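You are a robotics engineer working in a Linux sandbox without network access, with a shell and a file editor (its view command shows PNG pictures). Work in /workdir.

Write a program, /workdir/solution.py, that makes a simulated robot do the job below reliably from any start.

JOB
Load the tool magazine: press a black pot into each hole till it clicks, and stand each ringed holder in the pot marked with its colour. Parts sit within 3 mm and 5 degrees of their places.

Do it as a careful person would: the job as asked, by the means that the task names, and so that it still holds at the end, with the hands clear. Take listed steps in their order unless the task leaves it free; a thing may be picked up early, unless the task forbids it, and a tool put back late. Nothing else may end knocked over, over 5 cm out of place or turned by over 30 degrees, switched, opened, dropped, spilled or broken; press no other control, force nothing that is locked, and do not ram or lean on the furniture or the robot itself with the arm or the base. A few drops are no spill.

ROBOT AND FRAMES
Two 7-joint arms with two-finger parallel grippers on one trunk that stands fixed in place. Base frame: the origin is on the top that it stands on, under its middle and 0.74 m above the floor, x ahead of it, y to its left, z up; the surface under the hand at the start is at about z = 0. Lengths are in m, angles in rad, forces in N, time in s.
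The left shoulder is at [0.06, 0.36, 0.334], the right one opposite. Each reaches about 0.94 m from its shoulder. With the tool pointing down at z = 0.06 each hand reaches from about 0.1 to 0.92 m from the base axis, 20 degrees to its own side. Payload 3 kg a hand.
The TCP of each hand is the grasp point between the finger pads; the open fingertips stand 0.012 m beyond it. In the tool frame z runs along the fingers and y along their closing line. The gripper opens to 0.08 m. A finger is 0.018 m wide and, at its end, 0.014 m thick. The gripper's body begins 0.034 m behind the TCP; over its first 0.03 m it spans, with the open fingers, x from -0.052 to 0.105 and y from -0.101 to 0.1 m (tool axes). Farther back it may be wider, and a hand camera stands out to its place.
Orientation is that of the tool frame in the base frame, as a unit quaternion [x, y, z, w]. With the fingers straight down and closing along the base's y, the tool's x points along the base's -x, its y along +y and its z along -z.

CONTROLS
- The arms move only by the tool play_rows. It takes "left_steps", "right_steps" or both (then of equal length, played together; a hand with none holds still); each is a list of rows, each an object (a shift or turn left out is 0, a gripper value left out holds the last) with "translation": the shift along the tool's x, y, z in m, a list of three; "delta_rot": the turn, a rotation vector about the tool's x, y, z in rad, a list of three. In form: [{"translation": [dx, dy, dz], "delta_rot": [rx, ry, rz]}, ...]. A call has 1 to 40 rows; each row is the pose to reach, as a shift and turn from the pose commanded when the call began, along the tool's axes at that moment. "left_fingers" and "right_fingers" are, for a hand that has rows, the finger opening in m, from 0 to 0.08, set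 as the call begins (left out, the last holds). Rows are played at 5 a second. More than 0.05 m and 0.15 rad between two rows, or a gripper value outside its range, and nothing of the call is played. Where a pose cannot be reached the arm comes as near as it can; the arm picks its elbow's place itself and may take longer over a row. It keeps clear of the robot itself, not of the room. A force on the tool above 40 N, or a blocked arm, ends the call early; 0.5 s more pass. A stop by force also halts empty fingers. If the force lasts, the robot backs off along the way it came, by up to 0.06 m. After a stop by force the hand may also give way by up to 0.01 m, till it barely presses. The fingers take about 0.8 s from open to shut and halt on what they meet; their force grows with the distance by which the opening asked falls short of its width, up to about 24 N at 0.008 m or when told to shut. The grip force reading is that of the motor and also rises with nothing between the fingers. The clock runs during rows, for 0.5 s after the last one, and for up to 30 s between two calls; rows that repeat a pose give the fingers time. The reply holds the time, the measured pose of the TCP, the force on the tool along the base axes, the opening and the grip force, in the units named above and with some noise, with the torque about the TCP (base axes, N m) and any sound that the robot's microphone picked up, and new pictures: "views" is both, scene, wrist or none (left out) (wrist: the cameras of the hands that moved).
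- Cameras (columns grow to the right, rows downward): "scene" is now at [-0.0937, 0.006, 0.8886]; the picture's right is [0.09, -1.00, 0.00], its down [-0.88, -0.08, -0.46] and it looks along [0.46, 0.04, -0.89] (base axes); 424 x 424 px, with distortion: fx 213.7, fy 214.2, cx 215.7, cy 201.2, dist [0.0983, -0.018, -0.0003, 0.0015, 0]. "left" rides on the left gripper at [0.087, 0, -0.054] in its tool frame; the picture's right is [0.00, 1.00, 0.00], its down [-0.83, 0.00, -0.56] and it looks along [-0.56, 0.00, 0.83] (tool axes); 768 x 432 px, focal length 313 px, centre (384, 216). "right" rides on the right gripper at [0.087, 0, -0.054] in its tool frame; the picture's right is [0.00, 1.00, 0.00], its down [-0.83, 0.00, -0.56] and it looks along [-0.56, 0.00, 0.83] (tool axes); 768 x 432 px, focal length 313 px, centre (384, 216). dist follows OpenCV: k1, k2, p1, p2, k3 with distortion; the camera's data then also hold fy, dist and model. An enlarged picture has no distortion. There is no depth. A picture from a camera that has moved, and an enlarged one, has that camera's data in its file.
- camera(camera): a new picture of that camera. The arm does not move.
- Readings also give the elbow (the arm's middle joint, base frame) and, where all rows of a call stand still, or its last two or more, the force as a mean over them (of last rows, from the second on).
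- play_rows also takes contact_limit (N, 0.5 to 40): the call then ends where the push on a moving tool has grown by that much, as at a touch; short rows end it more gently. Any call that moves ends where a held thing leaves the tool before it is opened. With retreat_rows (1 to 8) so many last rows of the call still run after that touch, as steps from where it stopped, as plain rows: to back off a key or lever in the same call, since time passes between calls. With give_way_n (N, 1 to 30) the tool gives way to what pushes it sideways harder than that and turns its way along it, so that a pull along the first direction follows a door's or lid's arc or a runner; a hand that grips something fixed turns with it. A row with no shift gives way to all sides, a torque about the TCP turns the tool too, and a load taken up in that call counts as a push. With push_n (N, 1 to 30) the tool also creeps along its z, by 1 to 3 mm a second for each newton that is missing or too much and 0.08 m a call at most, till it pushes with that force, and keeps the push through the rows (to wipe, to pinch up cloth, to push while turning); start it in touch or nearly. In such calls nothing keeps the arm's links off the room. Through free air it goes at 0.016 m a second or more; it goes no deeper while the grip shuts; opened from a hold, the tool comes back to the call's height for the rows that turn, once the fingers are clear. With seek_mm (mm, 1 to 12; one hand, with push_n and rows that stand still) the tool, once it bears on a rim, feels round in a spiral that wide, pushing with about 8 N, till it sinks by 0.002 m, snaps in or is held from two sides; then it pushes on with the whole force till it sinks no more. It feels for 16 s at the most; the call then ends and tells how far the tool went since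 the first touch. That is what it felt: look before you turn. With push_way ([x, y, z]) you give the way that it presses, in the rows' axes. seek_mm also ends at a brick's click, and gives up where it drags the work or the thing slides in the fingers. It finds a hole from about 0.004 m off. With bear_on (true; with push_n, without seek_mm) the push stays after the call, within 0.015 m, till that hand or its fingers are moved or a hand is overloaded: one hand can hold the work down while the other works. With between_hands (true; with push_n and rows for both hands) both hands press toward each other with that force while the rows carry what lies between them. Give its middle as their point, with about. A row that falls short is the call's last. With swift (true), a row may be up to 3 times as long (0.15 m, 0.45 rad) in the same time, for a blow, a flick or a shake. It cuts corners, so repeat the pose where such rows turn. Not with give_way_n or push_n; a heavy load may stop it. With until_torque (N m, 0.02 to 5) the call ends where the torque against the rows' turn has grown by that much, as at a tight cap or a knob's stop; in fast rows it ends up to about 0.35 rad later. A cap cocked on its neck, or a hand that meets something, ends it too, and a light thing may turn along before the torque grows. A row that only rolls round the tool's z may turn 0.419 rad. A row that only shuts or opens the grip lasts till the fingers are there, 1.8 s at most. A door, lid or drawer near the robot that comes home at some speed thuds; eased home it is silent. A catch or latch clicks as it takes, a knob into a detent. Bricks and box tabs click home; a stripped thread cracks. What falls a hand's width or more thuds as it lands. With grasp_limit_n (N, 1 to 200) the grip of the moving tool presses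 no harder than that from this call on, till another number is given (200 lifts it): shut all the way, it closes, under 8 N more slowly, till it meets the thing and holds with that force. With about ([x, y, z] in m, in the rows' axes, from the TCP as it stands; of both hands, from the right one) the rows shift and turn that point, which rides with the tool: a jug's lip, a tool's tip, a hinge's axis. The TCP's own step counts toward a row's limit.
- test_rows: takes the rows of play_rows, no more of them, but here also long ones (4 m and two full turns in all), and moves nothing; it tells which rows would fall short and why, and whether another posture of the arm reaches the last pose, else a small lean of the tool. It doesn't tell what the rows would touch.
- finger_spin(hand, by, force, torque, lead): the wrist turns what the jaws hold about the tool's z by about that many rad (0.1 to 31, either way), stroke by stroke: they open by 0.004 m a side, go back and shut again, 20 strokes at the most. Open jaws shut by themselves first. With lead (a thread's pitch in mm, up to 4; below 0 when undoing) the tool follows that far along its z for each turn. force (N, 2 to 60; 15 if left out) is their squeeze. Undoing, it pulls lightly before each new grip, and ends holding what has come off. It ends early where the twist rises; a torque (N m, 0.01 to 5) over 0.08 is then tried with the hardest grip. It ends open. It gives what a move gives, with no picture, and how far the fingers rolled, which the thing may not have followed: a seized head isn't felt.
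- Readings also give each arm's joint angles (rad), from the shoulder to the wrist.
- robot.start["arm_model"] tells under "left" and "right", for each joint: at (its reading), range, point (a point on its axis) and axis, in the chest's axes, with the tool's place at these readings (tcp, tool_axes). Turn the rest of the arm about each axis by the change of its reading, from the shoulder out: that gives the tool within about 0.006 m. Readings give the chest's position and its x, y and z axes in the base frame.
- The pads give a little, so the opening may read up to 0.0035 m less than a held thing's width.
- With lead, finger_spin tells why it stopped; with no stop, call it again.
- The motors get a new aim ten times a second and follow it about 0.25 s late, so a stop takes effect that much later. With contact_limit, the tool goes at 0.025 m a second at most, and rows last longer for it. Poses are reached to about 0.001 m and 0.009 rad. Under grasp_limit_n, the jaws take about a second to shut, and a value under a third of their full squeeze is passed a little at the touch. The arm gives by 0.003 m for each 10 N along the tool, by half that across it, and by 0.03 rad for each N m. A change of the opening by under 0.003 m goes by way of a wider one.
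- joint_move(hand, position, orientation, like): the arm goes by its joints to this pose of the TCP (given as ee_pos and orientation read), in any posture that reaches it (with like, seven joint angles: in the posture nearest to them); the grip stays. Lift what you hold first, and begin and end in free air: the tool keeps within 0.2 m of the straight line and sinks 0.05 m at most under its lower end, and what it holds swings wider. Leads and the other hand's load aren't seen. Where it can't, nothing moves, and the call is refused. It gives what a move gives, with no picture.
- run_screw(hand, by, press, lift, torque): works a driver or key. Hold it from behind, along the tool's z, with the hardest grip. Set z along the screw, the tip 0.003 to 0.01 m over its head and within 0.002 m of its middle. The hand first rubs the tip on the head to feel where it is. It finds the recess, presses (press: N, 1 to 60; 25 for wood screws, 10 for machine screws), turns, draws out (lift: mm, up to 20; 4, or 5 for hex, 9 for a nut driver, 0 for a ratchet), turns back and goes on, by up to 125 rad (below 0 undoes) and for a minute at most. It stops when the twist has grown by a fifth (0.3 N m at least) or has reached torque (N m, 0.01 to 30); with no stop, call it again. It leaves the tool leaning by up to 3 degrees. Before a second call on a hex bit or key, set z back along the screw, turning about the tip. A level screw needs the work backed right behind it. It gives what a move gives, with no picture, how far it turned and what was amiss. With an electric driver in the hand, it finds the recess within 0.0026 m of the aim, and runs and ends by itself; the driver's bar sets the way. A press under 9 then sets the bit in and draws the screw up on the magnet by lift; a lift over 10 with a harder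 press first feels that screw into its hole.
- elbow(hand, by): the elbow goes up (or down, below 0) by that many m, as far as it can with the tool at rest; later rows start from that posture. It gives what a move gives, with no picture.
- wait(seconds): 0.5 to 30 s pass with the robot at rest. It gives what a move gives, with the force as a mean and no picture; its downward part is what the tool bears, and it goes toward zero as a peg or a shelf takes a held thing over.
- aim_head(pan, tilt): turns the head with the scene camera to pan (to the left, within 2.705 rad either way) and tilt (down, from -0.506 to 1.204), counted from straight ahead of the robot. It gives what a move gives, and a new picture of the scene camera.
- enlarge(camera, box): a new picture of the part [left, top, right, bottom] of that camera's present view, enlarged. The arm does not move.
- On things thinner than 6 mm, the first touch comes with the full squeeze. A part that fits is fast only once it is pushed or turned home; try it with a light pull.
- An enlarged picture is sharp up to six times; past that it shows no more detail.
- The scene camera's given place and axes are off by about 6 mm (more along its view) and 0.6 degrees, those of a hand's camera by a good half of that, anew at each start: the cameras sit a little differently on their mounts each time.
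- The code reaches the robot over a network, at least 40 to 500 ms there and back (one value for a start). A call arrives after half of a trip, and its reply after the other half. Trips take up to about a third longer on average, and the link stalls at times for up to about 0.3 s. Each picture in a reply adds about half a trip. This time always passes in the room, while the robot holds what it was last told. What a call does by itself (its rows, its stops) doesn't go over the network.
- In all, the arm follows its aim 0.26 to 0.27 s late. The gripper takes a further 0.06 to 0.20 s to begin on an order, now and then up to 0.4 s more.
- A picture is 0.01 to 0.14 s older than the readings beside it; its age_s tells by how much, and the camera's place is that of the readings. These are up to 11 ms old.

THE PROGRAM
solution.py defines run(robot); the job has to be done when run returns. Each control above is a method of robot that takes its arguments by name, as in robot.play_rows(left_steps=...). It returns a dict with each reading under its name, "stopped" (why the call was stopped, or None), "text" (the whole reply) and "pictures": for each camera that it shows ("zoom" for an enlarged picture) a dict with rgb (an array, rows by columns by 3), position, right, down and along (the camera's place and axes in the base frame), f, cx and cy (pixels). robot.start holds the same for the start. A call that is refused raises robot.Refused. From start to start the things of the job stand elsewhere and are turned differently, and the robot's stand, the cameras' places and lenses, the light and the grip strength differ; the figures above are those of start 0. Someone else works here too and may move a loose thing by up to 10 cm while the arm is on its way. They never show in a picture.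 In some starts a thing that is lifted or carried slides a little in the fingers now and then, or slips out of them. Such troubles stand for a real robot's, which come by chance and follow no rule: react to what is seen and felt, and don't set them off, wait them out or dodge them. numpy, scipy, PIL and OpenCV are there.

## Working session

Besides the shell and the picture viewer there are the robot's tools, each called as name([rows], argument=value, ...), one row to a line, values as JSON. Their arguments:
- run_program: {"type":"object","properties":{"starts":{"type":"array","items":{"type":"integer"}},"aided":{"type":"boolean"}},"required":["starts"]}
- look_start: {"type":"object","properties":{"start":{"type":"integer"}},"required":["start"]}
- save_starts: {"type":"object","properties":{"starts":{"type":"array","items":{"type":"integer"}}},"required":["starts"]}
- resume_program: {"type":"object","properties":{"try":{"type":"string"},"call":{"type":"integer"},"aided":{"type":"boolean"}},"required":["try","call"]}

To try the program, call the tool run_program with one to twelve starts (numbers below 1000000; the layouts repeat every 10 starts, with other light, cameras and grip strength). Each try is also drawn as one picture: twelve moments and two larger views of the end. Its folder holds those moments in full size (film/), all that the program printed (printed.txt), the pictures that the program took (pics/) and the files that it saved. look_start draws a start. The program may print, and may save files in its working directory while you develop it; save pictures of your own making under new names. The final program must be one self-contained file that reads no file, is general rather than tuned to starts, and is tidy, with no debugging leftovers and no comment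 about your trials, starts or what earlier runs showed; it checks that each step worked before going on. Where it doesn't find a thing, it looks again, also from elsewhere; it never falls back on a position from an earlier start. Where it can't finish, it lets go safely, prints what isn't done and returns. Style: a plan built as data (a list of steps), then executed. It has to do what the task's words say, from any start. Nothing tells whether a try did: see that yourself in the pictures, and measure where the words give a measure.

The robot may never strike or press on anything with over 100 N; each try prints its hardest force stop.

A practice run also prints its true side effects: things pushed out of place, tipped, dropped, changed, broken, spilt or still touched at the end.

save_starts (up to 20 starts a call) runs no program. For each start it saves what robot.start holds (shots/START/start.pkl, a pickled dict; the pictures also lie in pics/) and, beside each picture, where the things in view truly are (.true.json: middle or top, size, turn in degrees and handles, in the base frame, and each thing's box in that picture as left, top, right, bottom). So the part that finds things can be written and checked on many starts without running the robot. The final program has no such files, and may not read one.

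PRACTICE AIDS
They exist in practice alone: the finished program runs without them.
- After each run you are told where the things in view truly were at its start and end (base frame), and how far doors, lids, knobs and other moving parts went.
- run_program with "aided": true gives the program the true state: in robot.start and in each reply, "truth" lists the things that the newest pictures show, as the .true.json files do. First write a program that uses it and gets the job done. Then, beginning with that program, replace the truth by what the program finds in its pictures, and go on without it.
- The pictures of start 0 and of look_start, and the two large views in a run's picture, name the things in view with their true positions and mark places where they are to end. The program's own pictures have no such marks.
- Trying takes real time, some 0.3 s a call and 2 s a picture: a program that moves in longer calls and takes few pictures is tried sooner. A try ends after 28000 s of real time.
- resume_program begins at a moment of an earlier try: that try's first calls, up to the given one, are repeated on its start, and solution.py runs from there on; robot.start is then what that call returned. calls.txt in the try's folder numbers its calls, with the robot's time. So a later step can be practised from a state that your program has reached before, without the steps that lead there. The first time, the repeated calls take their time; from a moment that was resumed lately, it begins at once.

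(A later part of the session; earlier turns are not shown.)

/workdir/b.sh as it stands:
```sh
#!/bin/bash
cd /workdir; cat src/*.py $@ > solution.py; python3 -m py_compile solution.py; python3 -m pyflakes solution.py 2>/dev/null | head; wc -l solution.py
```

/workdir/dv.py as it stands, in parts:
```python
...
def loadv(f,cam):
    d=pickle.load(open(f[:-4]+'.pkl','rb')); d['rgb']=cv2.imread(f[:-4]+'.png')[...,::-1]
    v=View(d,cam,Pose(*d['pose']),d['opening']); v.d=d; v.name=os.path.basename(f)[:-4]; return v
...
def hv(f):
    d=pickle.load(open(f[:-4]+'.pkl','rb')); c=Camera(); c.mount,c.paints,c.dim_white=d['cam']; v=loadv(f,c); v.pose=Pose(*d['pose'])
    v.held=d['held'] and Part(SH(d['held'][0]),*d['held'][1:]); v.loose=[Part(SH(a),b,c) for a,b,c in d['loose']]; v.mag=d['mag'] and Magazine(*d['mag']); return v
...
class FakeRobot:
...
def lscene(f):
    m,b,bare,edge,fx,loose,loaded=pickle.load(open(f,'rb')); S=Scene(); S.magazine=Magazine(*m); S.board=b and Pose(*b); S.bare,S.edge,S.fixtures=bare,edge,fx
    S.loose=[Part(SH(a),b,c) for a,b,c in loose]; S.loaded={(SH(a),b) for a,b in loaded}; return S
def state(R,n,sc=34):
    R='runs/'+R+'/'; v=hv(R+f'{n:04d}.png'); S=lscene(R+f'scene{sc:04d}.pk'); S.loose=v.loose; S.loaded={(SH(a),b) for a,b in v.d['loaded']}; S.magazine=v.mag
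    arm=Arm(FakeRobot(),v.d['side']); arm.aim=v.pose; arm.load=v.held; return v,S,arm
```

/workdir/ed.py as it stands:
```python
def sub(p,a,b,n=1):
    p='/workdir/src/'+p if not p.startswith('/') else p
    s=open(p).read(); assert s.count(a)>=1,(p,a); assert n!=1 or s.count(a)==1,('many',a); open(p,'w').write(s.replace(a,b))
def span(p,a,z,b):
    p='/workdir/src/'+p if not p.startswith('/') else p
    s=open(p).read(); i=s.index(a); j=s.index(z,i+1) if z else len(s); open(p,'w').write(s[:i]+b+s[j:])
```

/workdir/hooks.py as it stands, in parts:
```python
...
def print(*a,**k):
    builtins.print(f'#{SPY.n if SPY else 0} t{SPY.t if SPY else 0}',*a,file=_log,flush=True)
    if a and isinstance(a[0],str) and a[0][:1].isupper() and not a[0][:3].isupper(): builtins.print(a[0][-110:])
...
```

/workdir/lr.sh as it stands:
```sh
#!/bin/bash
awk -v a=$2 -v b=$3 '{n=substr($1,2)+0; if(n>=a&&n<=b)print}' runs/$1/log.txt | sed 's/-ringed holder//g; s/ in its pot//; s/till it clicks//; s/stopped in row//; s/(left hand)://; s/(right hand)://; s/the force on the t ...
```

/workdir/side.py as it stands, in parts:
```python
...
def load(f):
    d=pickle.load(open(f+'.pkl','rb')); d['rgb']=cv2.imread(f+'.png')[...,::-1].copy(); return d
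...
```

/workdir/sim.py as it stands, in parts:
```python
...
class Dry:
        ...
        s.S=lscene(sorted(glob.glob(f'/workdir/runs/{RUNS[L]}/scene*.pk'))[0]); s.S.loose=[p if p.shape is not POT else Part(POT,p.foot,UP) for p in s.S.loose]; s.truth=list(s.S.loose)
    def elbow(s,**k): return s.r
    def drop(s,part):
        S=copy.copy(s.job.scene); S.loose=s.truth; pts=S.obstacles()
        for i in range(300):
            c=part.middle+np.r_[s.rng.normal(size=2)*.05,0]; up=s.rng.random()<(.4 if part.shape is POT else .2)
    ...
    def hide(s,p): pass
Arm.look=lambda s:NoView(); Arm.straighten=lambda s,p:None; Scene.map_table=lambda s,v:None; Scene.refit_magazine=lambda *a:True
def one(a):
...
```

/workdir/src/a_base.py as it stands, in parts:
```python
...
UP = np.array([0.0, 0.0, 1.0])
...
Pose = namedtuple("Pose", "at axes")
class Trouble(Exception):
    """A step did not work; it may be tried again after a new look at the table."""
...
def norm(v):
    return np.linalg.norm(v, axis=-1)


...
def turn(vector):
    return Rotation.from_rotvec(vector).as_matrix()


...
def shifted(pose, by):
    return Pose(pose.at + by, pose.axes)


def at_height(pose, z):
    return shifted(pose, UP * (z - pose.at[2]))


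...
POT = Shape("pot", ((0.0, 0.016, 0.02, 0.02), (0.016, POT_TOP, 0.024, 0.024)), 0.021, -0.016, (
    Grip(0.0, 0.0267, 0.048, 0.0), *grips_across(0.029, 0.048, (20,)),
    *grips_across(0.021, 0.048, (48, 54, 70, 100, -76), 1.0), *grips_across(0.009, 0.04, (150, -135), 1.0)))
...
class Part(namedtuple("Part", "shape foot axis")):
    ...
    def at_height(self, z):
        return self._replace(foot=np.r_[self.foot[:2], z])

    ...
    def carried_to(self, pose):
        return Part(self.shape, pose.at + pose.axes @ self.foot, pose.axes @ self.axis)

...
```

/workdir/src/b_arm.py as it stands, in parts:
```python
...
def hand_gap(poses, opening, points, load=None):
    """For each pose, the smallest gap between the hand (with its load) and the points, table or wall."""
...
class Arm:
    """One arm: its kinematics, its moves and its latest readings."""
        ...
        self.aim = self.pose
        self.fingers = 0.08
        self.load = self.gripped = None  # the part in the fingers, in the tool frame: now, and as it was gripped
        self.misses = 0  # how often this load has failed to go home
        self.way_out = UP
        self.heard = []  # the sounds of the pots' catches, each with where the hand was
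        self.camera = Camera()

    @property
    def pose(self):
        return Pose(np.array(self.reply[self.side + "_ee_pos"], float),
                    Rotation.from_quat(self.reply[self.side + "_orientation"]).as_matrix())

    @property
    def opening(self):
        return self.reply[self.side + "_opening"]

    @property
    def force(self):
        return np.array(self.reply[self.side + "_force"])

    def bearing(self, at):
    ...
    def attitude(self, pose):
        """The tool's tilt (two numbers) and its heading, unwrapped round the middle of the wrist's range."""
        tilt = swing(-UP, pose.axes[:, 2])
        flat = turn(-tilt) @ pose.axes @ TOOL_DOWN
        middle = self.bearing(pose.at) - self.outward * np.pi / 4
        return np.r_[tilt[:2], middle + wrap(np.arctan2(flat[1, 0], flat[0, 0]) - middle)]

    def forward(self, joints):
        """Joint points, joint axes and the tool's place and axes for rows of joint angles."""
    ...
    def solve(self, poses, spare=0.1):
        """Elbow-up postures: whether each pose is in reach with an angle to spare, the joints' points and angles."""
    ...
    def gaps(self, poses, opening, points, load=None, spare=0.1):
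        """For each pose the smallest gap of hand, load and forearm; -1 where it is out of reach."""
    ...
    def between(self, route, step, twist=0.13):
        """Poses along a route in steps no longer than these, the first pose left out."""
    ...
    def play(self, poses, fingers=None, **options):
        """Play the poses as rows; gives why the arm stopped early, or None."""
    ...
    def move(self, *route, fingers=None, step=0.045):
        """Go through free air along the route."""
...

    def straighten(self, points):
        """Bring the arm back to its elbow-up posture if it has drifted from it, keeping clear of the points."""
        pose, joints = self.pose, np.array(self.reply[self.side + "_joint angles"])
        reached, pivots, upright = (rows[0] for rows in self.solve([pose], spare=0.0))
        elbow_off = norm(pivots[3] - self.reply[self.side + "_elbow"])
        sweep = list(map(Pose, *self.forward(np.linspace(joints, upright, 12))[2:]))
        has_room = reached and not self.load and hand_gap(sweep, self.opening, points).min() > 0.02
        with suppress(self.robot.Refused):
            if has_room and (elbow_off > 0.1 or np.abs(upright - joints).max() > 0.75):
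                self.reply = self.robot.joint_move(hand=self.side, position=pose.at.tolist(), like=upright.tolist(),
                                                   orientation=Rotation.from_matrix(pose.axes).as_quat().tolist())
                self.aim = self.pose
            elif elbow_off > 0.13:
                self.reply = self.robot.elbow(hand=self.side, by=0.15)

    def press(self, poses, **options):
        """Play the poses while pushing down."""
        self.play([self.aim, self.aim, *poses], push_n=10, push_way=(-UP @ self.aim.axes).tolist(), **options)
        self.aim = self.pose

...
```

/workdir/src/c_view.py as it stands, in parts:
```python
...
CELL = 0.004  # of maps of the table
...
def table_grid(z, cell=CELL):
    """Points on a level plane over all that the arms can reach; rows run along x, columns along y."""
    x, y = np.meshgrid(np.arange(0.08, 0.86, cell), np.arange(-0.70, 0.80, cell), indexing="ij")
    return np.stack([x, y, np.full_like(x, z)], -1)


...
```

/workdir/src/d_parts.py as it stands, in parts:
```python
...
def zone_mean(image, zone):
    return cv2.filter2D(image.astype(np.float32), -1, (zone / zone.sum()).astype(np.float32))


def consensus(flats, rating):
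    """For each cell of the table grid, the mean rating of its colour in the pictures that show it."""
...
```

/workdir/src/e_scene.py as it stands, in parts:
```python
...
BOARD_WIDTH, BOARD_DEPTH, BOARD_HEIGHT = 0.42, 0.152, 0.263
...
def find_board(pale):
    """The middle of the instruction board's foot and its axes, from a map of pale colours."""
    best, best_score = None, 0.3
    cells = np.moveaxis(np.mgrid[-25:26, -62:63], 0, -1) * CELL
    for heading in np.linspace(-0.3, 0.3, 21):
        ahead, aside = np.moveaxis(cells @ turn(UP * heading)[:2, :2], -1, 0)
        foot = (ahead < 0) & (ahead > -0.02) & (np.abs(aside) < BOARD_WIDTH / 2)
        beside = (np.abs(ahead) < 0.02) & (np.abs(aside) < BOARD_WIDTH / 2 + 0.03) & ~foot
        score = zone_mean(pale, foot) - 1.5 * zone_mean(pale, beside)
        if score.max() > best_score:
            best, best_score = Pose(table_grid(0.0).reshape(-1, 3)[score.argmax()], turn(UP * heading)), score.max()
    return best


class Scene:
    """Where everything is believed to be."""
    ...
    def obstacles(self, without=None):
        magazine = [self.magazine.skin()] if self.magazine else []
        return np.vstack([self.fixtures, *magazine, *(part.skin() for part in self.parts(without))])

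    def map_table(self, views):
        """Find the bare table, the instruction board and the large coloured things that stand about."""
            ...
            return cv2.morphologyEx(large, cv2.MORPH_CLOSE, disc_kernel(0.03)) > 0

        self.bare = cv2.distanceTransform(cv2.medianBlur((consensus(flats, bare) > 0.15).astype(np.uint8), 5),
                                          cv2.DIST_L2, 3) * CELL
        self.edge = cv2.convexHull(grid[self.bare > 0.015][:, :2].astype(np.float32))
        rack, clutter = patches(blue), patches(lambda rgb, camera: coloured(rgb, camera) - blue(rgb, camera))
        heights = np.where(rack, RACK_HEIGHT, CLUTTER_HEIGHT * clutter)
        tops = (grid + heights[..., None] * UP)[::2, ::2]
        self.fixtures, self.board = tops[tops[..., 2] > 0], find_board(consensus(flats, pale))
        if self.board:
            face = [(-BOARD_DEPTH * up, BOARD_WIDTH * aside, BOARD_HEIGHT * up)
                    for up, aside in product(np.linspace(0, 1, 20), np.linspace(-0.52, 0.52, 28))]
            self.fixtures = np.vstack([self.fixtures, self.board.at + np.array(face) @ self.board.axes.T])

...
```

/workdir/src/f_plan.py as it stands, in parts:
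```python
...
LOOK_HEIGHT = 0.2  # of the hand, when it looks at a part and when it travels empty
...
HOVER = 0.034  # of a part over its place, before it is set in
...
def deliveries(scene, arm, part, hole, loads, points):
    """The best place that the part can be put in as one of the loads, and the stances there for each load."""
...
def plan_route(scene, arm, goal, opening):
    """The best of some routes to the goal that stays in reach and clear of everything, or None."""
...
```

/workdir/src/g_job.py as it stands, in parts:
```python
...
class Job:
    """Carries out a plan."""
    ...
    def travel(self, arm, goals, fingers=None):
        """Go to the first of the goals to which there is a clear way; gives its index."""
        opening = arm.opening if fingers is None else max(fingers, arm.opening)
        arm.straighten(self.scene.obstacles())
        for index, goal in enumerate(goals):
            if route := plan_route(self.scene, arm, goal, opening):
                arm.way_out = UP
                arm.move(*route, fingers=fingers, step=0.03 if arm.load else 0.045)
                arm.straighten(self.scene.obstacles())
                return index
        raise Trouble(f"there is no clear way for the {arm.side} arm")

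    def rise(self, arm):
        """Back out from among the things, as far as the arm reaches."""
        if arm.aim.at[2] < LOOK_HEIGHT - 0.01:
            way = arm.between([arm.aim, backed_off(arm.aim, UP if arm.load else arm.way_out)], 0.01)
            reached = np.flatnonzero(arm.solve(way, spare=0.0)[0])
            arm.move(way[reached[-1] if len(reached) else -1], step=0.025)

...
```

```bash
cd /workdir && awk '$1>=476&&$1<=526' runs/015_start47/q.txt | cut -c1-120; ./lr.sh 015_start47 560 700 | grep -v "   measure\|   load" | cut -c1-150 | head -20
```

```text
476 left 0.608 0.23 0.028 0.2936 0.2976 0.5539 0.271 0.578 -0.017 2.19 0.375 0.288 -2.147
477 left 0.621 0.236 0.099 0.2585 0.3074 0.5886 0.284 0.424 -0.066 2.194 0.297 0.438 -2.086
479 left 0.621 0.236 0.098 0.2571 0.3107 0.589 0.284 0.426 -0.066 2.194 0.298 0.436 -2.086
481 left 0.621 0.236 0.197 0.204 0.3259 0.6251 0.3 0.218 -0.098 2.19 0.202 0.644 -1.998
482 left 0.396 0.501 0.31 0.0838 0.3812 0.66 -0.042 -0.171 -0.251 2.285 -0.195 1.602 -0.223
484 left 0.518 0.501 0.309 0.1351 0.3816 0.6512 -0.026 -0.007 -0.243 2.096 -0.08 1.346 -0.237
486 left 0.517 0.17 0.313 0.1471 0.3279 0.648 0.269 0.028 0.087 2.044 0.105 1.356 0.319
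488 left 0.458 0.231 0.311 0.1387 0.3411 0.6482 0.211 -0.002 0.035 2.093 0.134 1.632 0.215
490 left 0.458 0.231 0.311 0.1387 0.3411 0.6482 0.211 -0.002 0.035 2.093 0.134 1.63 0.215
492 left 0.416 0.532 0.309 0.1092 0.3843 0.6581 -0.082 -0.084 -0.26 2.194 -0.209 1.597 -0.279
494 left 0.535 0.532 0.308 0.16 0.3867 0.6445 -0.072 0.068 -0.248 2.009 -0.077 1.356 -0.295
496 left 0.534 0.201 0.312 0.154 0.3337 0.6441 0.227 0.049 0.063 2.021 0.087 1.363 0.258
498 left 0.475 0.265 0.31 0.1489 0.3427 0.646 0.166 0.031 0.01 2.056 0.099 1.644 0.154
500 left 0.314 0.099 0.198 0.1169 0.2577 0.6413 0.691 0.126 0.555 2.496 -0.939 1.538 -0.419
501 left 0.314 0.099 0.199 0.1169 0.2577 0.6413 0.691 0.126 0.555 2.498 -0.939 1.538 -0.419
503 left 0.332 0.211 0.31 0.0312 0.3637 0.6574 0.3 -0.344 0.058 2.468 0.218 1.587 0.29
504 left 0.382 0.523 0.308 0.0802 0.381 0.6601 -0.024 -0.19 -0.319 2.306 -0.23 1.593 -0.255
506 left 0.5 0.521 0.31 0.1222 0.3848 0.6516 -0.002 -0.047 -0.309 2.138 -0.108 1.339 -0.269
508 left 0.499 0.191 0.31 0.1299 0.3358 0.6506 0.288 -0.038 0.04 2.131 0.099 1.339 0.291
510 left 0.439 0.252 0.31 0.1222 0.3467 0.6552 0.232 -0.065 -0.017 2.171 0.119 1.621 0.185
512 left 0.313 0.099 0.2 0.1109 0.2603 0.6395 0.689 0.112 0.56 2.508 -0.948 1.525 -0.417
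513 left 0.313 0.099 0.2 0.1109 0.2603 0.6395 0.689 0.112 0.56 2.508 -0.946 1.525 -0.417
515 left 0.412 0.505 0.311 0.1006 0.3851 0.6588 0.04 -0.122 -0.328 2.229 -0.197 1.613 -0.218
517 left 0.534 0.507 0.309 0.1514 0.3815 0.6449 0.044 0.042 -0.318 2.039 -0.066 1.353 -0.25
519 left 0.534 0.177 0.309 0.1584 0.3234 0.6422 0.332 0.07 0.0 2.002 0.099 1.354 0.298
521 left 0.474 0.237 0.31 0.1517 0.3381 0.6452 0.271 0.042 -0.045 2.04 0.131 1.642 0.197
523 left 0.382 0.515 0.058 0.2239 0.3723 0.6163 0.255 0.3 -0.651 2.583 0.332 0.724 -3.381
525 left 0.382 0.517 0.058 0.2276 0.3669 0.6137 0.283 0.319 -0.681 2.567 0.344 0.75 -3.409
526 left 0.382 0.517 0.023 0.2579 0.3649 0.5917 0.208 0.433 -0.581 2.539 0.454 0.686 -3.484
#560 t953.2 UPDATE missing [] 4 views 0.3s []
#562 t970.5 None 38 changed F [-0.4, 0.1, -3.9] tcp [0.4474 0.2349 0.0861]
#563 t971.9 MOVED red [0.436, 0.235, 0.1] [0.392, 0.246, 0.02] 90 tcp [0.447 0.235 0.086]
#563 t971.9 thud F [0.1, 0.3, -0.3] tcp [0.4474 0.2349 0.086 ]
#564 t973.5 CHOOSE green left [0.678 0.35 0.002] tilt 0 lean 0 h 0.08 head -0.7 cost 0.0
#566 t977.4 measure [0.6779 0.3486 0.0009] [0.78, 0.75] err [-0.1 -0.4 0.9] tilt 0.0/0
#568 t978.7 measure [0.678 0.3483 0. ] [0.83, 0.83] err [ 0. -0.7 0. ] tilt 0.0/0
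#570 t981.8 measure [0.6778 0.3487 0.0004] [0.83, 0.77] err [-0.2 -0.3 0.4] tilt 0.0/0
#574 t986.5 load [-1.1 0.3 83.5] [ 0.004 -0. -1. ] [0.57] op 0.021 err [-0.5 0.3 0.1] tilt 0.1/2
#576 t990.4 load [-1.1 0.2 83.9] [ 0.004 0. -1. ] [0.65] op 0.021 err [-0.2 0.3 -0.4] tilt 0.1/2
#578 t992.3 lined 4 [0.404 0.134 0.034] tcp [0.4031 0.1341 0.1179] off [-0.2 -0.2 34.4] q [ 0.56 -0.06 0.03 2.69 0. 0.52 -0.12]
#579 t995.8 None 14 changed F [1.5, 0.2, -2.3] tcp [0.403 0.133 0.1185]
#583 t999.4 measure [0.4042 0.1334 0.0346] [0.79, 0.81] err [-0.8 -0.6 0.6] tilt 0.0/0
#583 t999.4 CHOOSE teal left [0.313 0.407 0.001] tilt 0 lean 48 h 0.037 head 0.17 cost 0.0
#585 t1004.0 measure [0.3142 0.4062 0.0014] [0.9, 0.87] err [0.2 0.2 1.4] tilt 0.0/0
#587 t1005.7 measure [0.3134 0.4061 0.0008] [0.89, 0.87] err [-0.6 0.1 0.8] tilt 0.0/0
#589 t1008.7 measure [0.3134 0.4063 0. ] [0.86, 0.71] err [-0.6 0.3 0. ] tilt 0.0/0
#593 t1013.5 load [-27.9 0. 28. ] [ 0.742 -0. -0.67 ] [0.77] op 0.0394 err [0. 0.4 0. ] tilt 0.2/1
#595 t1018.1 load [-28. -0.1 28.5] [ 0.742 -0.001 -0.671] [0.74] op 0.0394 err [-0.9 -0.3 -1. ] tilt 0.0/0
#597 t1020.0 lined 1 [0.584 0.158 0.034] tcp [0.5864 0.1585 0.0739] off [ 0.1 -0. 33.4] q [ 0.31 0.83 -0.08 1.43 0.36 1.68 0.3 ]
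```

```bash
cd /workdir && cat > t31.py <<'EOF'
exec(open('dv.py').read())
S=lscene('runs/015_start47/scene0499.pk'); arm=Arm(FakeRobot(7),'left')
q=np.array([[0.691,0.126,0.555,2.496,-0.939,1.538,-0.419]]); piv,h,at,ax=arm.forward(q)
print(piv[0].round(3),at.round(3),ax[0].round(2),S.board.at,sep='\n')
P=Pose(at[0],ax[0]); print(arm.gaps([P],.04,S.obstacles(),spare=0),arm.solve([P])[1][0].round(3),arm.solve([P])[2].round(2))
for k in (4,5,6): print(norm(S.fixtures-piv[0,k]).min())
print([t for t in hv('runs/015_start47/0502.png').d['truth'] if 'leaf' in t['name']], json.load(open(glob.glob('shots/7/pics/*scene.true.json')[0]))[-3:])
EOF
python3 t31.py; ls runs/015_start47/film | head -20; grep -i "side eff" -r runs/015_start47/*.txt | head -2
```

```text
[[ 0.06   0.36   0.334]
 [ 0.06   0.36   0.334]
 [ 0.091  0.334  0.647]
 [ 0.117  0.257  0.639]
 [ 0.185 -0.003  0.352]
 [ 0.185 -0.003  0.352]
 [ 0.255  0.027  0.237]]
[[0.314 0.099 0.198]]
[[ 0.24  0.78  0.58]
 [ 0.3  -0.63  0.72]
 [ 0.92 -0.   -0.38]]
[ 0.652 -0.14   0.   ]
[0.03] [[ 0.06   0.36   0.334]
 [ 0.06   0.36   0.334]
 [ 0.071  0.328  0.648]
 [ 0.097  0.251  0.64 ]
 [ 0.183 -0.002  0.351]
 [ 0.183 -0.002  0.351]
 [ 0.255  0.027  0.237]] [[ 1.24  0.11  0.    2.5  -0.9   1.49 -0.45]]
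0.32312898480859364
0.3231289848085936
0.24088699616523115
00_0s.png
01_40s.png
02_85s.png
03_127s.png
04_186s.png
05_264s.png
06_367s.png
07_511s.png
08_703s.png
09_823s.png
10_970s.png
11_1096s.pngTraceback (most recent call last):
  File "/workdir/t31.py", line 7, in <module>
    print([t for t in hv('runs/015_start47/0502.png').d['truth'] if 'leaf' in t['name']], json.load(open(glob.glob('shots/7/pics/*scene.true.json')[0]))[-3:])
                                                                                          ~~~~~~~~~~~~~~~~~~~~~~~~~~~~~~~~~~~~~~~~~~~~~~~~~~~~~~~~~~~~~~^^^^^
KeyError: slice(-3, None, None)
```

```bash
cd /workdir && cat > t31.py <<'EOF'
exec(open('dv.py').read())
for L in range(10):
    T=json.load(open(glob.glob(f'shots/{L}/pics/*scene.true.json')[0])); T=T['things'] if 'things' in T else T
    print(L,[(t['name'][:9],t['centre'][:2]) for t in T if not any(w in t['name'] for w in('holder','pot','magazine'))])
for R in sorted(glob.glob('runs/01[45]_*')):
    print(R,[None if (b:=pickle.load(open(f,'rb'))[1]) is None else b[0][:2].round(2).tolist() for f in sorted(glob.glob(R+'/scene*.pk'))][:9])
EOF
python3 t31.py
```

```text
0 []
1 []
2 []
3 []
4 []
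5 []
6 []
7 []
8 []
9 []
runs/014_start20 [[0.26, 0.06]]
runs/014_start25 [[0.26, 0.06], [0.26, 0.06], [0.26, 0.06], [0.26, 0.06], [0.26, 0.06], [0.26, 0.06], [0.26, 0.06], [0.26, 0.06], [0.26, 0.06]]
runs/014_start28 [[0.27, 0.08]]
runs/014_start29 [[0.28, 0.06], [0.28, 0.06], [0.28, 0.06], [0.28, 0.06], [0.65, -0.16]]
runs/014_start33 [[0.29, 0.08], [0.29, 0.08], [0.29, 0.08], [0.29, 0.08], [0.29, 0.08], [0.29, 0.08], [0.29, 0.08], [0.29, 0.08], [0.29, 0.08]]
runs/014_start36 [[0.28, 0.08]]
runs/015_start41 [[0.26, 0.08], [0.26, 0.08], [0.26, 0.08], [0.26, 0.08], [0.26, 0.08], [0.26, 0.08], [0.26, 0.08], [0.26, 0.08], [0.26, 0.08]]
runs/015_start42 [[0.29, 0.1], [0.29, 0.1], [0.29, 0.1], [0.29, 0.1], [0.29, 0.1], [0.29, 0.1], [0.29, 0.1], [0.29, 0.1], [0.29, 0.1]]
runs/015_start44 [[0.26, 0.06], [0.26, 0.06], [0.26, 0.06], [0.26, 0.06], [0.26, 0.06], [0.26, 0.06], [0.26, 0.06], [0.26, 0.06], [0.26, 0.06]]
runs/015_start47 [[0.29, 0.08], [0.29, 0.08], [0.29, 0.08], [0.29, 0.07], [0.29, 0.08], [0.29, 0.08], [0.29, 0.08], [0.65, -0.15], [0.65, -0.16]]
```

View /workdir/runs/015_start47/film/09_823s.png

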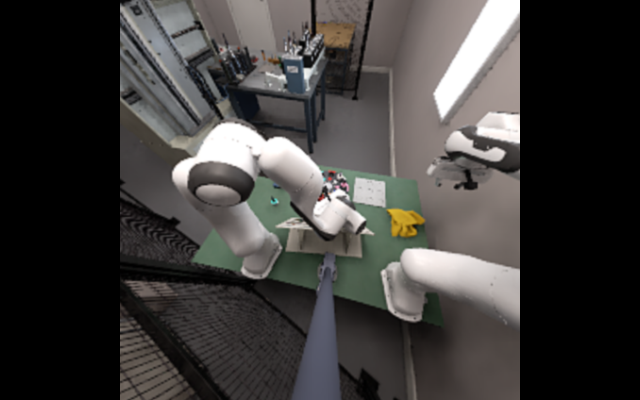

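```bash
cd /workdir && cat t20.py; cat > t32.py <<'EOF'
exec(open('dv.py').read())
def fb(pale):
    cells = np.moveaxis(np.mgrid[-25:26, -62:63], 0, -1) * CELL; G=table_grid(0.); A=[];B=[]
    for heading in np.linspace(-0.3, 0.3, 21):
        ahead, aside = np.moveaxis(cells @ turn(UP * heading)[:2, :2], -1, 0)
        foot = (ahead < 0) & (ahead > -0.02) & (np.abs(aside) < BOARD_WIDTH / 2)
        beside = (np.abs(ahead) < 0.02) & (np.abs(aside) < BOARD_WIDTH / 2 + 0.03) & ~foot
        A.append(zone_mean(pale, foot) - 1.5 * zone_mean(pale, beside))
        B.append(np.minimum(zone_mean(pale, foot&(aside>.09)),zone_mean(pale, foot&(aside<-.09))) - 1.5 * zone_mean(pale, beside))
    near=G[...,0]<.33
    print([(np.max(X,0)[near].max().round(2),np.max(X,0)[~near].max().round(2)) for X in(A,B)])
find_board=fb
for R in sorted(glob.glob('runs/01[1245]_*')):
    fs=sorted(glob.glob(R+'/0*.png'))[:16]
    if len(fs)<16: continue
    vs=[hv(f) for f in fs]; later=[hv(f) for f in sorted(glob.glob(R+'/0*.png'))[16::12]]
    cams={v.d['side']:v.camera for v in later}
    if len(cams)<2: continue
    ov=[loadv(f,cams[v.d['side']]) for f,v in zip(fs,vs)]; ov=ov[:4]+ov[8:12]
    S=Scene(); S.magazine=later[0].mag; print(R,end=' '); S.map_table(ov)
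EOF
python3 t32.py | sed 's/np.float32//g'
```

```text
exec(open('dv.py').read())
# initial detection offline for hooks runs
for R in sys.argv[1:]:
    R='runs/'+R+'/'
    sc=sorted(glob.glob(R+'scene*.pk'))[0]; n=int(sc[-7:-3]); S=lscene(sc); S.loose=[]
    fs=[f for f in sorted(glob.glob(R+'0*.png')) if int(f[-8:-4])<=n]
    vs=[hv(f) for f in fs]
    ov=[]
    for side in('left','right'):
        mine=[v for v in vs if v.d['side']==side]
        later=[f for f in sorted(glob.glob(R+'0*.png')) if int(f[-8:-4])>n and pickle.load(open(f[:-4]+'.pkl','rb'))['side']==side]
        cam=hv(later[0]).camera
        for v in mine[:4]: v.camera=cam; v.remount(cam.mount); ov.append(v)
    t=time.time(); miss=S.update(ov,[])
    print(R,[m.name for m in miss],round(time.time()-t,1),[(p.shape.name,p.foot.round(3).tolist(),round(np.degrees(p.tilt))) for p in S.loose if p.tilt>.1 or p.foot[2]>.012])
    es=[terr(ov[-1],p)[0] for p in S.loose]; print('   maxerr',np.abs([e for e in es if e is not None]).max(0).round(4))
runs/011_start0 [((0.71), (0.4)), ((0.66), (0.16))]
runs/011_start1 [((0.71), (0.38)), ((0.69), (0.15))]
runs/011_start2 [((0.78), (0.38)), ((0.74), (0.17))]
runs/011_start3 [((0.69), (0.4)), ((0.63), (0.21))]
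runs/011_start6 [((0.69), (0.38)), ((0.64), (0.14))]
runs/012_start20 [((0.75), (0.4)), ((0.71), (0.1))]
runs/012_start24 [((0.7), (0.39)), ((0.65), (0.11))]
runs/012_start25 [((0.73), (0.42)), ((0.67), (0.18))]
runs/012_start27 [((0.7), (0.44)), ((0.65), (0.16))]
runs/012_start28 [((0.7), (0.44)), ((0.64), (0.15))]
runs/012_start29 [((0.67), (0.37)), ((0.63), (0.14))]
runs/014_start20 [((0.78), (0.42)), ((0.74), (0.11))]
runs/014_start25 [((0.73), (0.42)), ((0.66), (0.17))]
runs/014_start28 [((0.71), (0.44)), ((0.64), (0.15))]
runs/014_start29 [((0.67), (0.37)), ((0.63), (0.13))]
runs/014_start33 [((0.7), (0.39)), ((0.64), (0.2))]
runs/014_start36 [((0.7), (0.39)), ((0.64), (0.15))]
runs/015_start41 [((0.72), (0.42)), ((0.68), (0.16))]
runs/015_start42 [((0.81), (0.36)), ((0.76), (0.18))]
runs/015_start44 [((0.69), (0.42)), ((0.64), (0.12))]
runs/015_start47 [((0.71), (0.43)), ((0.66), (0.16))]
```

```bash
cd /workdir && python3 - <<'EOF'
from ed import *
sub('e_scene.py','''        score = zone_mean(pale, foot) - 1.5 * zone_mean(pale, beside)
''','''        ends = [zone_mean(pale, foot & (sign * aside > 0.2 * BOARD_WIDTH)) for sign in (-1, 1)]
        score = np.minimum(*ends) - 1.5 * zone_mean(pale, beside)
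''')
sub('e_scene.py','best, best_score = None, 0.3\n','best, best_score = None, 0.38\n')
sub('e_scene.py','find_board(consensus(flats, pale))','find_board(consensus(flats, pale)) or self.board')
span('b_arm.py','    def straighten(self, points):','    def press(self','''    def sweep(self, pose, points):
        """Go by the joints to the elbow-up posture for a pose, if that keeps clear of the points; tells if it did."""
        reached, _, joints = self.solve([pose], spare=0.0)
        way = self.forward(np.linspace(self.joints, joints[0], 60))[2:]
        if not reached[0] or hand_gap(list(map(Pose, *way)), self.opening, points, self.load).min() < 0.025:
            return False
        try:
            self.reply = self.robot.joint_move(hand=self.side, position=pose.at.tolist(), like=joints[0].tolist(),
                                               orientation=Rotation.from_matrix(pose.axes).as_quat().tolist())
        except self.robot.Refused:
            return False
        self.aim = self.pose
        return True

    def straighten(self, points):
        """Bring the arm back to its elbow-up posture if it has drifted from it."""
        _, pivots, joints = self.solve([self.pose])
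        elbow_off = norm(pivots[0, 3] - self.reply[self.side + "_elbow"])
        if elbow_off > 0.1 or np.abs(joints[0] - self.joints).max() > 0.75:
            if not self.sweep(self.pose, points) and elbow_off > 0.13:
                with suppress(self.robot.Refused):
                    self.reply = self.robot.elbow(hand=self.side, by=0.15)

''')
sub('b_arm.py','''    @property
    def force(self):''','''    @property
    def joints(self):
        return np.array(self.reply[self.side + "_joint angles"])

    @property
    def force(self):''')
span('g_job.py','        opening = arm.opening if fingers','    def rise(','''        opening, points = max(fingers or 0.0, arm.opening), self.scene.obstacles()
        arm.straighten(points)
        for by_joints, (index, goal) in product((False, True), enumerate(goals)):
            if by_joints:
                self.rise(arm)
                any(arm.sweep(at_height(goal, z), points) for z in (0.3, 0.25, LOOK_HEIGHT))
            if route := plan_route(self.scene, arm, goal, opening):
                arm.way_out = UP
                arm.move(*route, fingers=fingers, step=0.03 if arm.load else 0.045)
                arm.straighten(points)
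                return index
        raise Trouble(f"there is no clear way for the {arm.side} arm")

''')
sub('/workdir/sim.py','''    def elbow(s,**k): return s.r
''','''    def elbow(s,**k): return s.r
    def joint_move(s,hand,position,orientation,like):
        r=s.r=dict(s.r); r[hand+'_ee_pos']=position; r[hand+'_orientation']=orientation; s.log.append('sweep'); return r
''')
sub('/workdir/sim.py','Arm.straighten=lambda s,p:None','Arm.straighten=lambda s,p:None; Arm.joints=property(lambda s:s.solve([s.pose])[2][0])')
EOF
cat > t31.py <<'EOF'
exec(open('dv.py').read())
for n,sc in((478,468),(539,499)):
    v,S,arm=state('015_start47',n,453); arm.reply=dict(arm.reply); arm.reply['left_ee_pos']=v.pose.at; arm.reply['left_orientation']=Rotation.from_matrix(v.pose.axes).as_quat(); arm.reply['left_opening']=.039
    pts=S.obstacles(); place,opts=deliveries(S,arm,arm.load.carried_to(arm.pose),0,[(arm.load,arm.opening)],pts)
    print(arm.attitude(arm.aim).round(2),place.hole,[(round(o.heading,2),round(o.cost,1)) for o in opts[0]])
    arm.aim=at_height(arm.aim,.2); arm.reply['left_joint angles']=arm.solve([arm.aim])[2][0]; print(arm.joints.round(2))
    for o in opts[0][:5]:
        g=shifted(o.pose,HOVER*UP); out=[]
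        for z in(.3,.25,.2):
            ok,_,q=arm.solve([at_height(g,z)],0.); way=arm.forward(np.linspace(arm.joints,q[0],60))[2:]
            out.append((bool(ok[0]),float(hand_gap(list(map(Pose,*way)),.039,pts,arm.load).min().round(3))))
        print(bool(plan_route(S,arm,g,.039)),out,q.round(2))
EOF
python3 t31.py | sed 's/np.float64//g'
```

```text
[-0.12 -0.08 -2.05] 0 [((0.52), (2.1)), ((0.7), (2.0))]
[ 0.2   0.21  0.    2.19  0.17  0.65 -1.98]
True [(True, 0.03), (True, 0.03), (True, 0.028)] [[0.2  0.96 0.   1.12 0.77 2.04 0.7 ]]
True [(True, 0.03), (True, 0.03), (True, 0.022)] [[0.18 0.84 0.   1.34 0.85 1.87 0.72]]
[-0.2   0.49 -2.67] 0 [((0.52), (1.1)), ((0.7), (1.1)), ((0.87), (1.7)), ((1.22), (3.2))]
[-0.44 -0.04  0.    2.45 -0.03  1.26 -3.1 ]
True [(True, 0.03), (True, 0.03), (True, 0.03)] [[0.22 0.86 0.   1.23 0.68 1.91 0.67]]
True [(True, 0.03), (True, 0.03), (True, 0.03)] [[0.2  0.76 0.   1.41 0.78 1.76 0.71]]
True [(True, 0.03), (True, 0.03), (True, 0.03)] [[0.19 0.67 0.   1.58 0.88 1.61 0.75]]
True [(True, 0.03), (True, 0.03), (True, 0.03)] [[0.19 0.5  0.   1.87 1.11 1.33 0.79]]
```

```bash
cd /workdir && cat > x2.py <<'EOF'


# experiment: let go of some loads on purpose to practise the recovery
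_travel=Job.travel
_cnt=Counter(); _rng=np.random.default_rng(int(time.time()))
def _t(j,arm,goals,fingers=None):
    if arm.load:
        k='p' if arm.load.shape is POT else 'h'; _cnt[k]+=1
        if _cnt[k] in ((3,7,10) if k=='p' else (3,8)):
            route=plan_route(j.scene,arm,goals[0],arm.opening)
            if route:
                P=arm.between([arm.aim,*route],.03); n=max(1,int(len(P)*_rng.uniform(.45 if k=='p' else .2,.95)))
                if P[n-1].at[0]<.62:
                    arm.play(P[:n])
                    print('LETGO',arm.load.shape.name,arm.pose.at.round(3),round(arm.load.carried_to(arm.pose).tilt,1))
                    arm.load=None; arm.play((P[n:]+P[-1:]*3)[:3],.065); raise Trouble('dropped on purpose')
    return _travel(j,arm,goals,fingers)
Job.travel=_t
EOF
export OMP_NUM_THREADS=1; python3 sim.py 0 '[0]' '[0,3,9]'; ./b.sh hooks.py x2.py
```

```text
0 0 [] 0 18  []
3 0 [] 0 19  []
9 0 [] 0 19  []
runs 3 drops 0 failed 0
1890 solution.py
```

run_program(starts=[51,52,54,57], aided=true)

```text
start 51: the program ran to its end; ended at 2023 s after 1241 calls; force stops 0; side effects: none; picture: runs/018_start51/film.png
truly, at the start (base frame, m): tool magazine middle [0.505, 0.09, 0.025], turned 90.0 degrees; red-ringed holder middle [0.68, 0.368, 0.057], turned 138.0 degrees; teal-ringed holder middle [0.694, 0.036, 0.057], turned 155.0 degrees; yellow-ringed holder middle [0.477, 0.37, 0.059], turned 90.0 degrees; purple-ringed holder middle [0.418, 0.288, 0.064], turned 12.0 degrees; green-ringed holder middle [0.39, 0.366, 0.058], turned 111.0 degrees; orange-ringed holder middle [0.477, 0.438, 0.062], turned 90.0 degrees; blue-ringed holder middle [0.373, 0.435, 0.058], turned 109.0 degrees; pink-ringed holder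 middle [0.688, 0.222, 0.051], turned -130.0 degrees; white-ringed holder middle [0.639, 0.551, 0.05], turned 165.0 degrees; magazine pot middle [0.688, -0.223, 0.013], turned -152.0 degrees; magazine pot middle [0.715, -0.11, 0.013], turned -151.0 degrees; magazine pot middle [0.613, -0.122, 0.018], turned 90.0 degrees; magazine pot middle [0.624, -0.384, 0.013], turned 50.0 degrees; magazine pot middle [0.329, -0.261, 0.013], turned -107.0 degrees; magazine pot middle [0.495, -0.384, 0.013], turned -170.0 degrees
truly, at the end (base frame, m): tool magazine middle [0.503, 0.089, 0.025], turned 92.0 degrees; red-ringed holder middle [0.608, 0.092, 0.091], turned 132.0 degrees; teal-ringed holder middle [0.581, 0.159, 0.091], turned 145.0 degrees; yellow-ringed holder middle [0.518, 0.193, 0.087], turned 88.0 degrees; purple-ringed holder middle [0.447, 0.178, 0.098], turned 12.0 degrees; green-ringed holder middle [0.403, 0.122, 0.092], turned 101.0 degrees; orange-ringed holder middle [0.406, 0.05, 0.09], turned 68.0 degrees; blue-ringed holder middle [0.453, -0.003, 0.092], turned 90.0 degrees; pink-ringed holder middle [0.688, 0.222, 0.051], turned -130.0 degrees; white-ringed holder middle [0.639, 0.551, 0.05], turned 165.0 degrees; magazine pot middle [0.405, 0.05, 0.041], turned -155.0 degrees; magazine pot middle [0.608, 0.093, 0.041], turned -149.0 degrees; magazine pot middle [0.518, 0.193, 0.041], turned -51.0 degrees; magazine pot middle [0.453, -0.003, 0.041], turned 50.0 degrees; magazine pot middle [0.276, -0.114, 0.013], turned 15.0 degrees; magazine pot middle [0.489, -0.417, 0.022], turned -178.0 degrees
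ng on its way to the part).
Trying again: press a pot into the pink hole till it clicks (the fingers did not close on the pot part).
Trying again: press a pot into the pink hole till it clicks (the fingers did not close on the pot part).
Trying again: press a pot into the pink hole till it clicks (the fingers did not close on the pot part).
Trying again: press a pot into the pink hole till it clicks (the fingers did not close on the pot part).
Trying again: press a pot into the pink hole till it clicks (the fingers did not close on the pot part).
Trying again: press a pot into the pink hole till it clicks (the fingers did not close on the pot part).
Trying again: press a pot into the pink hole till it clicks (the fingers did not close on the pot part).
Trying again: press a pot into the pink hole till it clicks (the fingers did not close on the pot part).
Trying again: press a pot into the white hole till it clicks (the pot part is no longer where it was).
Putting off: press a pot into the white hole till it clicks (there is no room for the hand).
Trying again: press a pot into the white hole till it clicks (its part had to be pulled clear first).
 again: press a pot into the white hole till it clicks (the pot part is not quite where it was thought to be).
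Trying again: press a pot into the white hole till it clicks (the fingers did not close on the pot part).
Trying again: press a pot into the white hole till it clicks (the fingers did not close on the pot part).
 again: press a pot into the white hole till it clicks (the pot part is not quite where it was thought to be).
Trying again: press a pot into the white hole till it clicks (the fingers did not close on the pot part).
Trying again: press a pot into the white hole till it clicks (the fingers did not close on the pot part).
Trying again: press a pot into the white hole till it clicks (the fingers did not close on the pot part).
Trying again: press a pot into the white hole till it clicks (the fingers did not close on the pot part).
Trying again: stand the red-ringed holder in its pot (dropped on purpose).
Trying again: stand the yellow-ringed holder in its pot (dropped on purpose).
Trying again: stand the orange-ringed holder in its pot (the orange part is no longer where it was).
ng again: stand the orange-ringed holder in its pot (the orange part is not quite where it was thought to be).
 white hole till it clicks; stand the pink-ringed holder in its pot; stand the white-ringed holder in its pot.

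start 52: the program ran to its end; ended at 757 s after 476 calls; force stops 0; side effects: none; picture: runs/018_start52/film.png
truly, at the start (base frame, m): tool magazine middle [0.495, 0.094, 0.025], turned 88.0 degrees; red-ringed holder middle [0.623, 0.557, 0.057], turned 175.0 degrees; teal-ringed holder middle [0.692, 0.286, 0.057], turned -36.0 degrees; yellow-ringed holder middle [0.339, 0.412, 0.053], turned 140.0 degrees; purple-ringed holder middle [0.556, 0.524, 0.064], turned -25.0 degrees; green-ringed holder middle [0.684, 0.206, 0.058], turned 11.0 degrees; orange-ringed holder middle [0.477, 0.438, 0.062], turned 90.0 degrees; blue-ringed holder middle [0.697, 0.415, 0.058], turned -22.0 degrees; pink-ringed holder middle [0.448, 0.529, 0.051], turned -176.0 degrees; white-ringed holder middle [0.361, 0.339, 0.05], turned 42.0 degrees; magazine pot middle [0.613, -0.258, 0.018], turned 90.0 degrees; magazine pot middle [0.687, -0.149, 0.013], turned -67.0 degrees; magazine pot middle [0.613, -0.122, 0.018], turned 90.0 degrees; magazine pot middle [0.545, -0.258, 0.018], turned 90.0 degrees; magazine pot middle [0.391, -0.125, 0.013], turned -170.0 degrees; magazine pot middle [0.545, -0.122, 0.018], turned 90.0 degrees
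truly, at the end (base frame, m): tool magazine middle [0.495, 0.094, 0.025], turned 88.0 degrees; red-ringed holder middle [0.6, 0.09, 0.091], turned 174.0 degrees; teal-ringed holder middle [0.578, 0.158, 0.091], turned -37.0 degrees; yellow-ringed holder middle [0.517, 0.196, 0.087], turned 140.0 degrees; purple-ringed holder middle [0.446, 0.187, 0.098], turned -25.0 degrees; green-ringed holder middle [0.398, 0.134, 0.092], turned 12.0 degrees; orange-ringed holder middle [0.395, 0.062, 0.09], turned 90.0 degrees; blue-ringed holder middle [0.438, 0.005, 0.092], turned -23.0 degrees; pink-ringed holder middle [0.509, -0.01, 0.085], turned -176.0 degrees; white-ringed holder middle [0.572, 0.023, 0.084], turned 68.0 degrees; magazine pot middle [0.509, -0.01, 0.041], turned 150.0 degrees; magazine pot middle [0.439, 0.005, 0.041], turned -67.0 degrees; magazine pot middle [0.6, 0.09, 0.041], turned 90.0 degrees; magazine pot middle [0.395, 0.062, 0.041], turned 85.0 degrees; magazine pot middle [0.446, 0.187, 0.041], turned -170.0 degrees; magazine pot middle [0.578, 0.158, 0.041], turned 91.0 degrees
Trying again: press a pot into the yellow hole till it clicks (dropped on purpose).
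Trying again: press a pot into the orange hole till it clicks (dropped on purpose).
Trying again: press a pot into the pink hole till it clicks (dropped on purpose).
Trying again: press a pot into the pink hole till it clicks (the pot part is no longer where it was).
Trying again: stand the white-ringed holder in its pot (dropped on purpose).
The magazine is loaded.

start 54: the program ran to its end; ended at 1435 s after 812 calls; force stops 1, the hardest at 40 N; side effects: none; picture: runs/018_start54/film.png
truly, at the start (base frame, m): tool magazine middle [0.491, 0.09, 0.025], turned 85.0 degrees; red-ringed holder middle [0.545, 0.438, 0.063], turned 90.0 degrees; teal-ringed holder middle [0.71, 0.075, 0.057], turned 137.0 degrees; yellow-ringed holder middle [0.383, 0.424, 0.053], turned 39.0 degrees; purple-ringed holder middle [0.546, 0.537, 0.064], turned -166.0 degrees; green-ringed holder middle [0.355, 0.531, 0.058], turned 62.0 degrees; orange-ringed holder middle [0.477, 0.438, 0.062], turned 90.0 degrees; blue-ringed holder middle [0.681, 0.335, 0.058], turned 79.0 degrees; pink-ringed holder middle [0.352, 0.294, 0.051], turned -127.0 degrees; white-ringed holder middle [0.674, 0.502, 0.05], turned -157.0 degrees; magazine pot middle [0.562, -0.394, 0.013], turned 15.0 degrees; magazine pot middle [0.613, -0.19, 0.018], turned 90.0 degrees; magazine pot middle [0.687, -0.189, 0.013], turned -115.0 degrees; magazine pot middle [0.545, -0.258, 0.018], turned 90.0 degrees; magazine pot middle [0.649, -0.339, 0.013], turned 21.0 degrees; magazine pot middle [0.545, -0.122, 0.018], turned 90.0 degrees
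truly, at the end (base frame, m): tool magazine middle [0.491, 0.089, 0.025], turned 85.0 degrees; red-ringed holder middle [0.596, 0.08, 0.091], turned 90.0 degrees; teal-ringed holder middle [0.577, 0.149, 0.091], turned 137.0 degrees; yellow-ringed holder middle [0.519, 0.191, 0.087], turned 2.0 degrees; purple-ringed holder middle [0.448, 0.185, 0.098], turned -166.0 degrees; green-ringed holder middle [0.397, 0.134, 0.092], turned 62.0 degrees; orange-ringed holder middle [0.39, 0.063, 0.09], turned -35.0 degrees; blue-ringed holder middle [0.431, 0.004, 0.092], turned 78.0 degrees; pink-ringed holder middle [0.351, 0.294, 0.051], turned -128.0 degrees; white-ringed holder middle [0.565, 0.015, 0.084], turned -158.0 degrees; magazine pot middle [0.431, 0.004, 0.041], turned 14.0 degrees; magazine pot middle [0.565, 0.015, 0.041], turned 122.0 degrees; magazine pot middle [0.5, -0.015, 0.041], turned -117.0 degrees; magazine pot middle [0.396, 0.134, 0.041], turned 90.0 degrees; magazine pot middle [0.39, 0.063, 0.041], turned 21.0 degrees; magazine pot middle [0.596, 0.08, 0.041], turned 90.0 degrees
 again: press a pot into the yellow hole till it clicks (dropped on purpose).
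Trying again: press a pot into the orange hole till it clicks (dropped on purpose).
Trying again: press a pot into the blue hole till it clicks (the pot part is no longer where it was).
Putting off: press a pot into the pink hole till it clicks (there is no room for the hand).
Putting off: press a pot into the white hole till it clicks (there is no room for the hand).
Trying again: press a pot into the pink hole till it clicks (the pot part is no longer where it was).
Trying again: press a pot into the pink hole till it clicks (the pot part is no longer where it was).
g again: press a pot into the pink hole till it clicks (the pot part is not quite where it was thought to be).
Trying again: press a pot into the pink hole till it clicks (dropped on purpose).
Trying again: press a pot into the pink hole till it clicks (the pot part is no longer where it was).
Trying again: press a pot into the pink hole till it clicks (the pot part did not go home).
Trying again: press a pot into the pink hole till it clicks (the pot part has shifted in the fingers).
Trying again: press a pot into the pink hole till it clicks (the pot part did not go home).
Trying again: press a pot into the pink hole till it clicks (the pot part did not go home).
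Trying again: stand the orange-ringed holder in its pot (dropped on purpose).
Putting off: stand the orange-ringed holder in its pot (there is no room for the hand).
Putting off: stand the orange-ringed holder in its pot (there is no room for the hand).
Putting off: stand the orange-ringed holder in its pot (there is no room for the hand).
Putting off: stand the orange-ringed holder in its pot (there is no room for the hand).
Putting off: stand the orange-ringed holder in its pot (there is no room for the hand).
Trying again: stand the yellow-ringed holder in its pot (dropped on purpose).
Trying again: stand the yellow-ringed holder in its pot (its part had to be pulled clear first).
Putting off: stand the yellow-ringed holder in its pot (there is no room for the hand).
Putting off: stand the orange-ringed holder in its pot (there is no room for the hand).
Trying again: stand the yellow-ringed holder in its pot (its part had to be pulled clear first).
Trying again: stand the yellow-ringed holder in its pot (the hand touched something on its way to the part).
Not done: press a pot into the pink hole till it clicks; stand the pink-ringed holder in its pot.

start 57: the program ran to its end; ended at 818 s after 538 calls; force stops 0; side effects: none; picture: runs/018_start57/film.png
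truly, at the start (base frame, m): tool magazine middle [0.502, 0.094, 0.025], turned 88.0 degrees; red-ringed holder middle [0.545, 0.37, 0.063], turned -61.0 degrees; teal-ringed holder middle [0.314, 0.406, 0.057], turned 142.0 degrees; yellow-ringed holder middle [0.594, 0.59, 0.053], turned -88.0 degrees; purple-ringed holder middle [0.688, 0.284, 0.064], turned -179.0 degrees; green-ringed holder middle [0.678, 0.349, 0.058], turned 170.0 degrees; orange-ringed holder middle [0.477, 0.438, 0.062], turned 90.0 degrees; blue-ringed holder middle [0.327, 0.512, 0.058], turned -79.0 degrees; pink-ringed holder middle [0.389, 0.317, 0.051], turned -53.0 degrees; white-ringed holder middle [0.655, 0.508, 0.05], turned -103.0 degrees; magazine pot middle [0.47, -0.373, 0.013], turned 98.0 degrees; magazine pot middle [0.575, -0.363, 0.013], turned -55.0 degrees; magazine pot middle [0.477, -0.19, 0.018], turned 87.0 degrees; magazine pot middle [0.545, -0.258, 0.018], turned 90.0 degrees; magazine pot middle [0.687, -0.191, 0.013], turned -65.0 degrees; magazine pot middle [0.705, -0.079, 0.013], turned 160.0 degrees
truly, at the end (base frame, m): tool magazine middle [0.502, 0.094, 0.025], turned 88.0 degrees; red-ringed holder middle [0.606, 0.089, 0.091], turned -60.0 degrees; teal-ringed holder middle [0.584, 0.158, 0.091], turned 148.0 degrees; yellow-ringed holder middle [0.524, 0.197, 0.087], turned -88.0 degrees; purple-ringed holder middle [0.453, 0.187, 0.098], turned -178.0 degrees; green-ringed holder middle [0.405, 0.134, 0.092], turned 173.0 degrees; orange-ringed holder middle [0.402, 0.062, 0.09], turned 90.0 degrees; blue-ringed holder middle [0.446, 0.005, 0.092], turned -79.0 degrees; pink-ringed holder middle [0.515, -0.01, 0.085], turned -53.0 degrees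; white-ringed holder middle [0.579, 0.023, 0.084], turned -103.0 degrees; magazine pot middle [0.445, 0.005, 0.041], turned 88.0 degrees; magazine pot middle [0.516, -0.01, 0.041], turned -45.0 degrees; magazine pot middle [0.524, 0.196, 0.041], turned 85.0 degrees; magazine pot middle [0.402, 0.062, 0.041], turned 88.0 degrees; magazine pot middle [0.585, 0.158, 0.041], turned -65.0 degrees; magazine pot middle [0.607, 0.09, 0.041], turned 160.0 degrees
Trying again: press a pot into the yellow hole till it clicks (dropped on purpose).
Trying again: press a pot into the orange hole till it clicks (dropped on purpose).
Trying again: press a pot into the pink hole till it clicks (dropped on purpose).
Trying again: stand the blue-ringed holder in its pot (the part could not be lined up).
Trying again: stand the blue-ringed holder in its pot (dropped on purpose).
Trying again: stand the teal-ringed holder in its pot (dropped on purpose).
The magazine is loaded.
```

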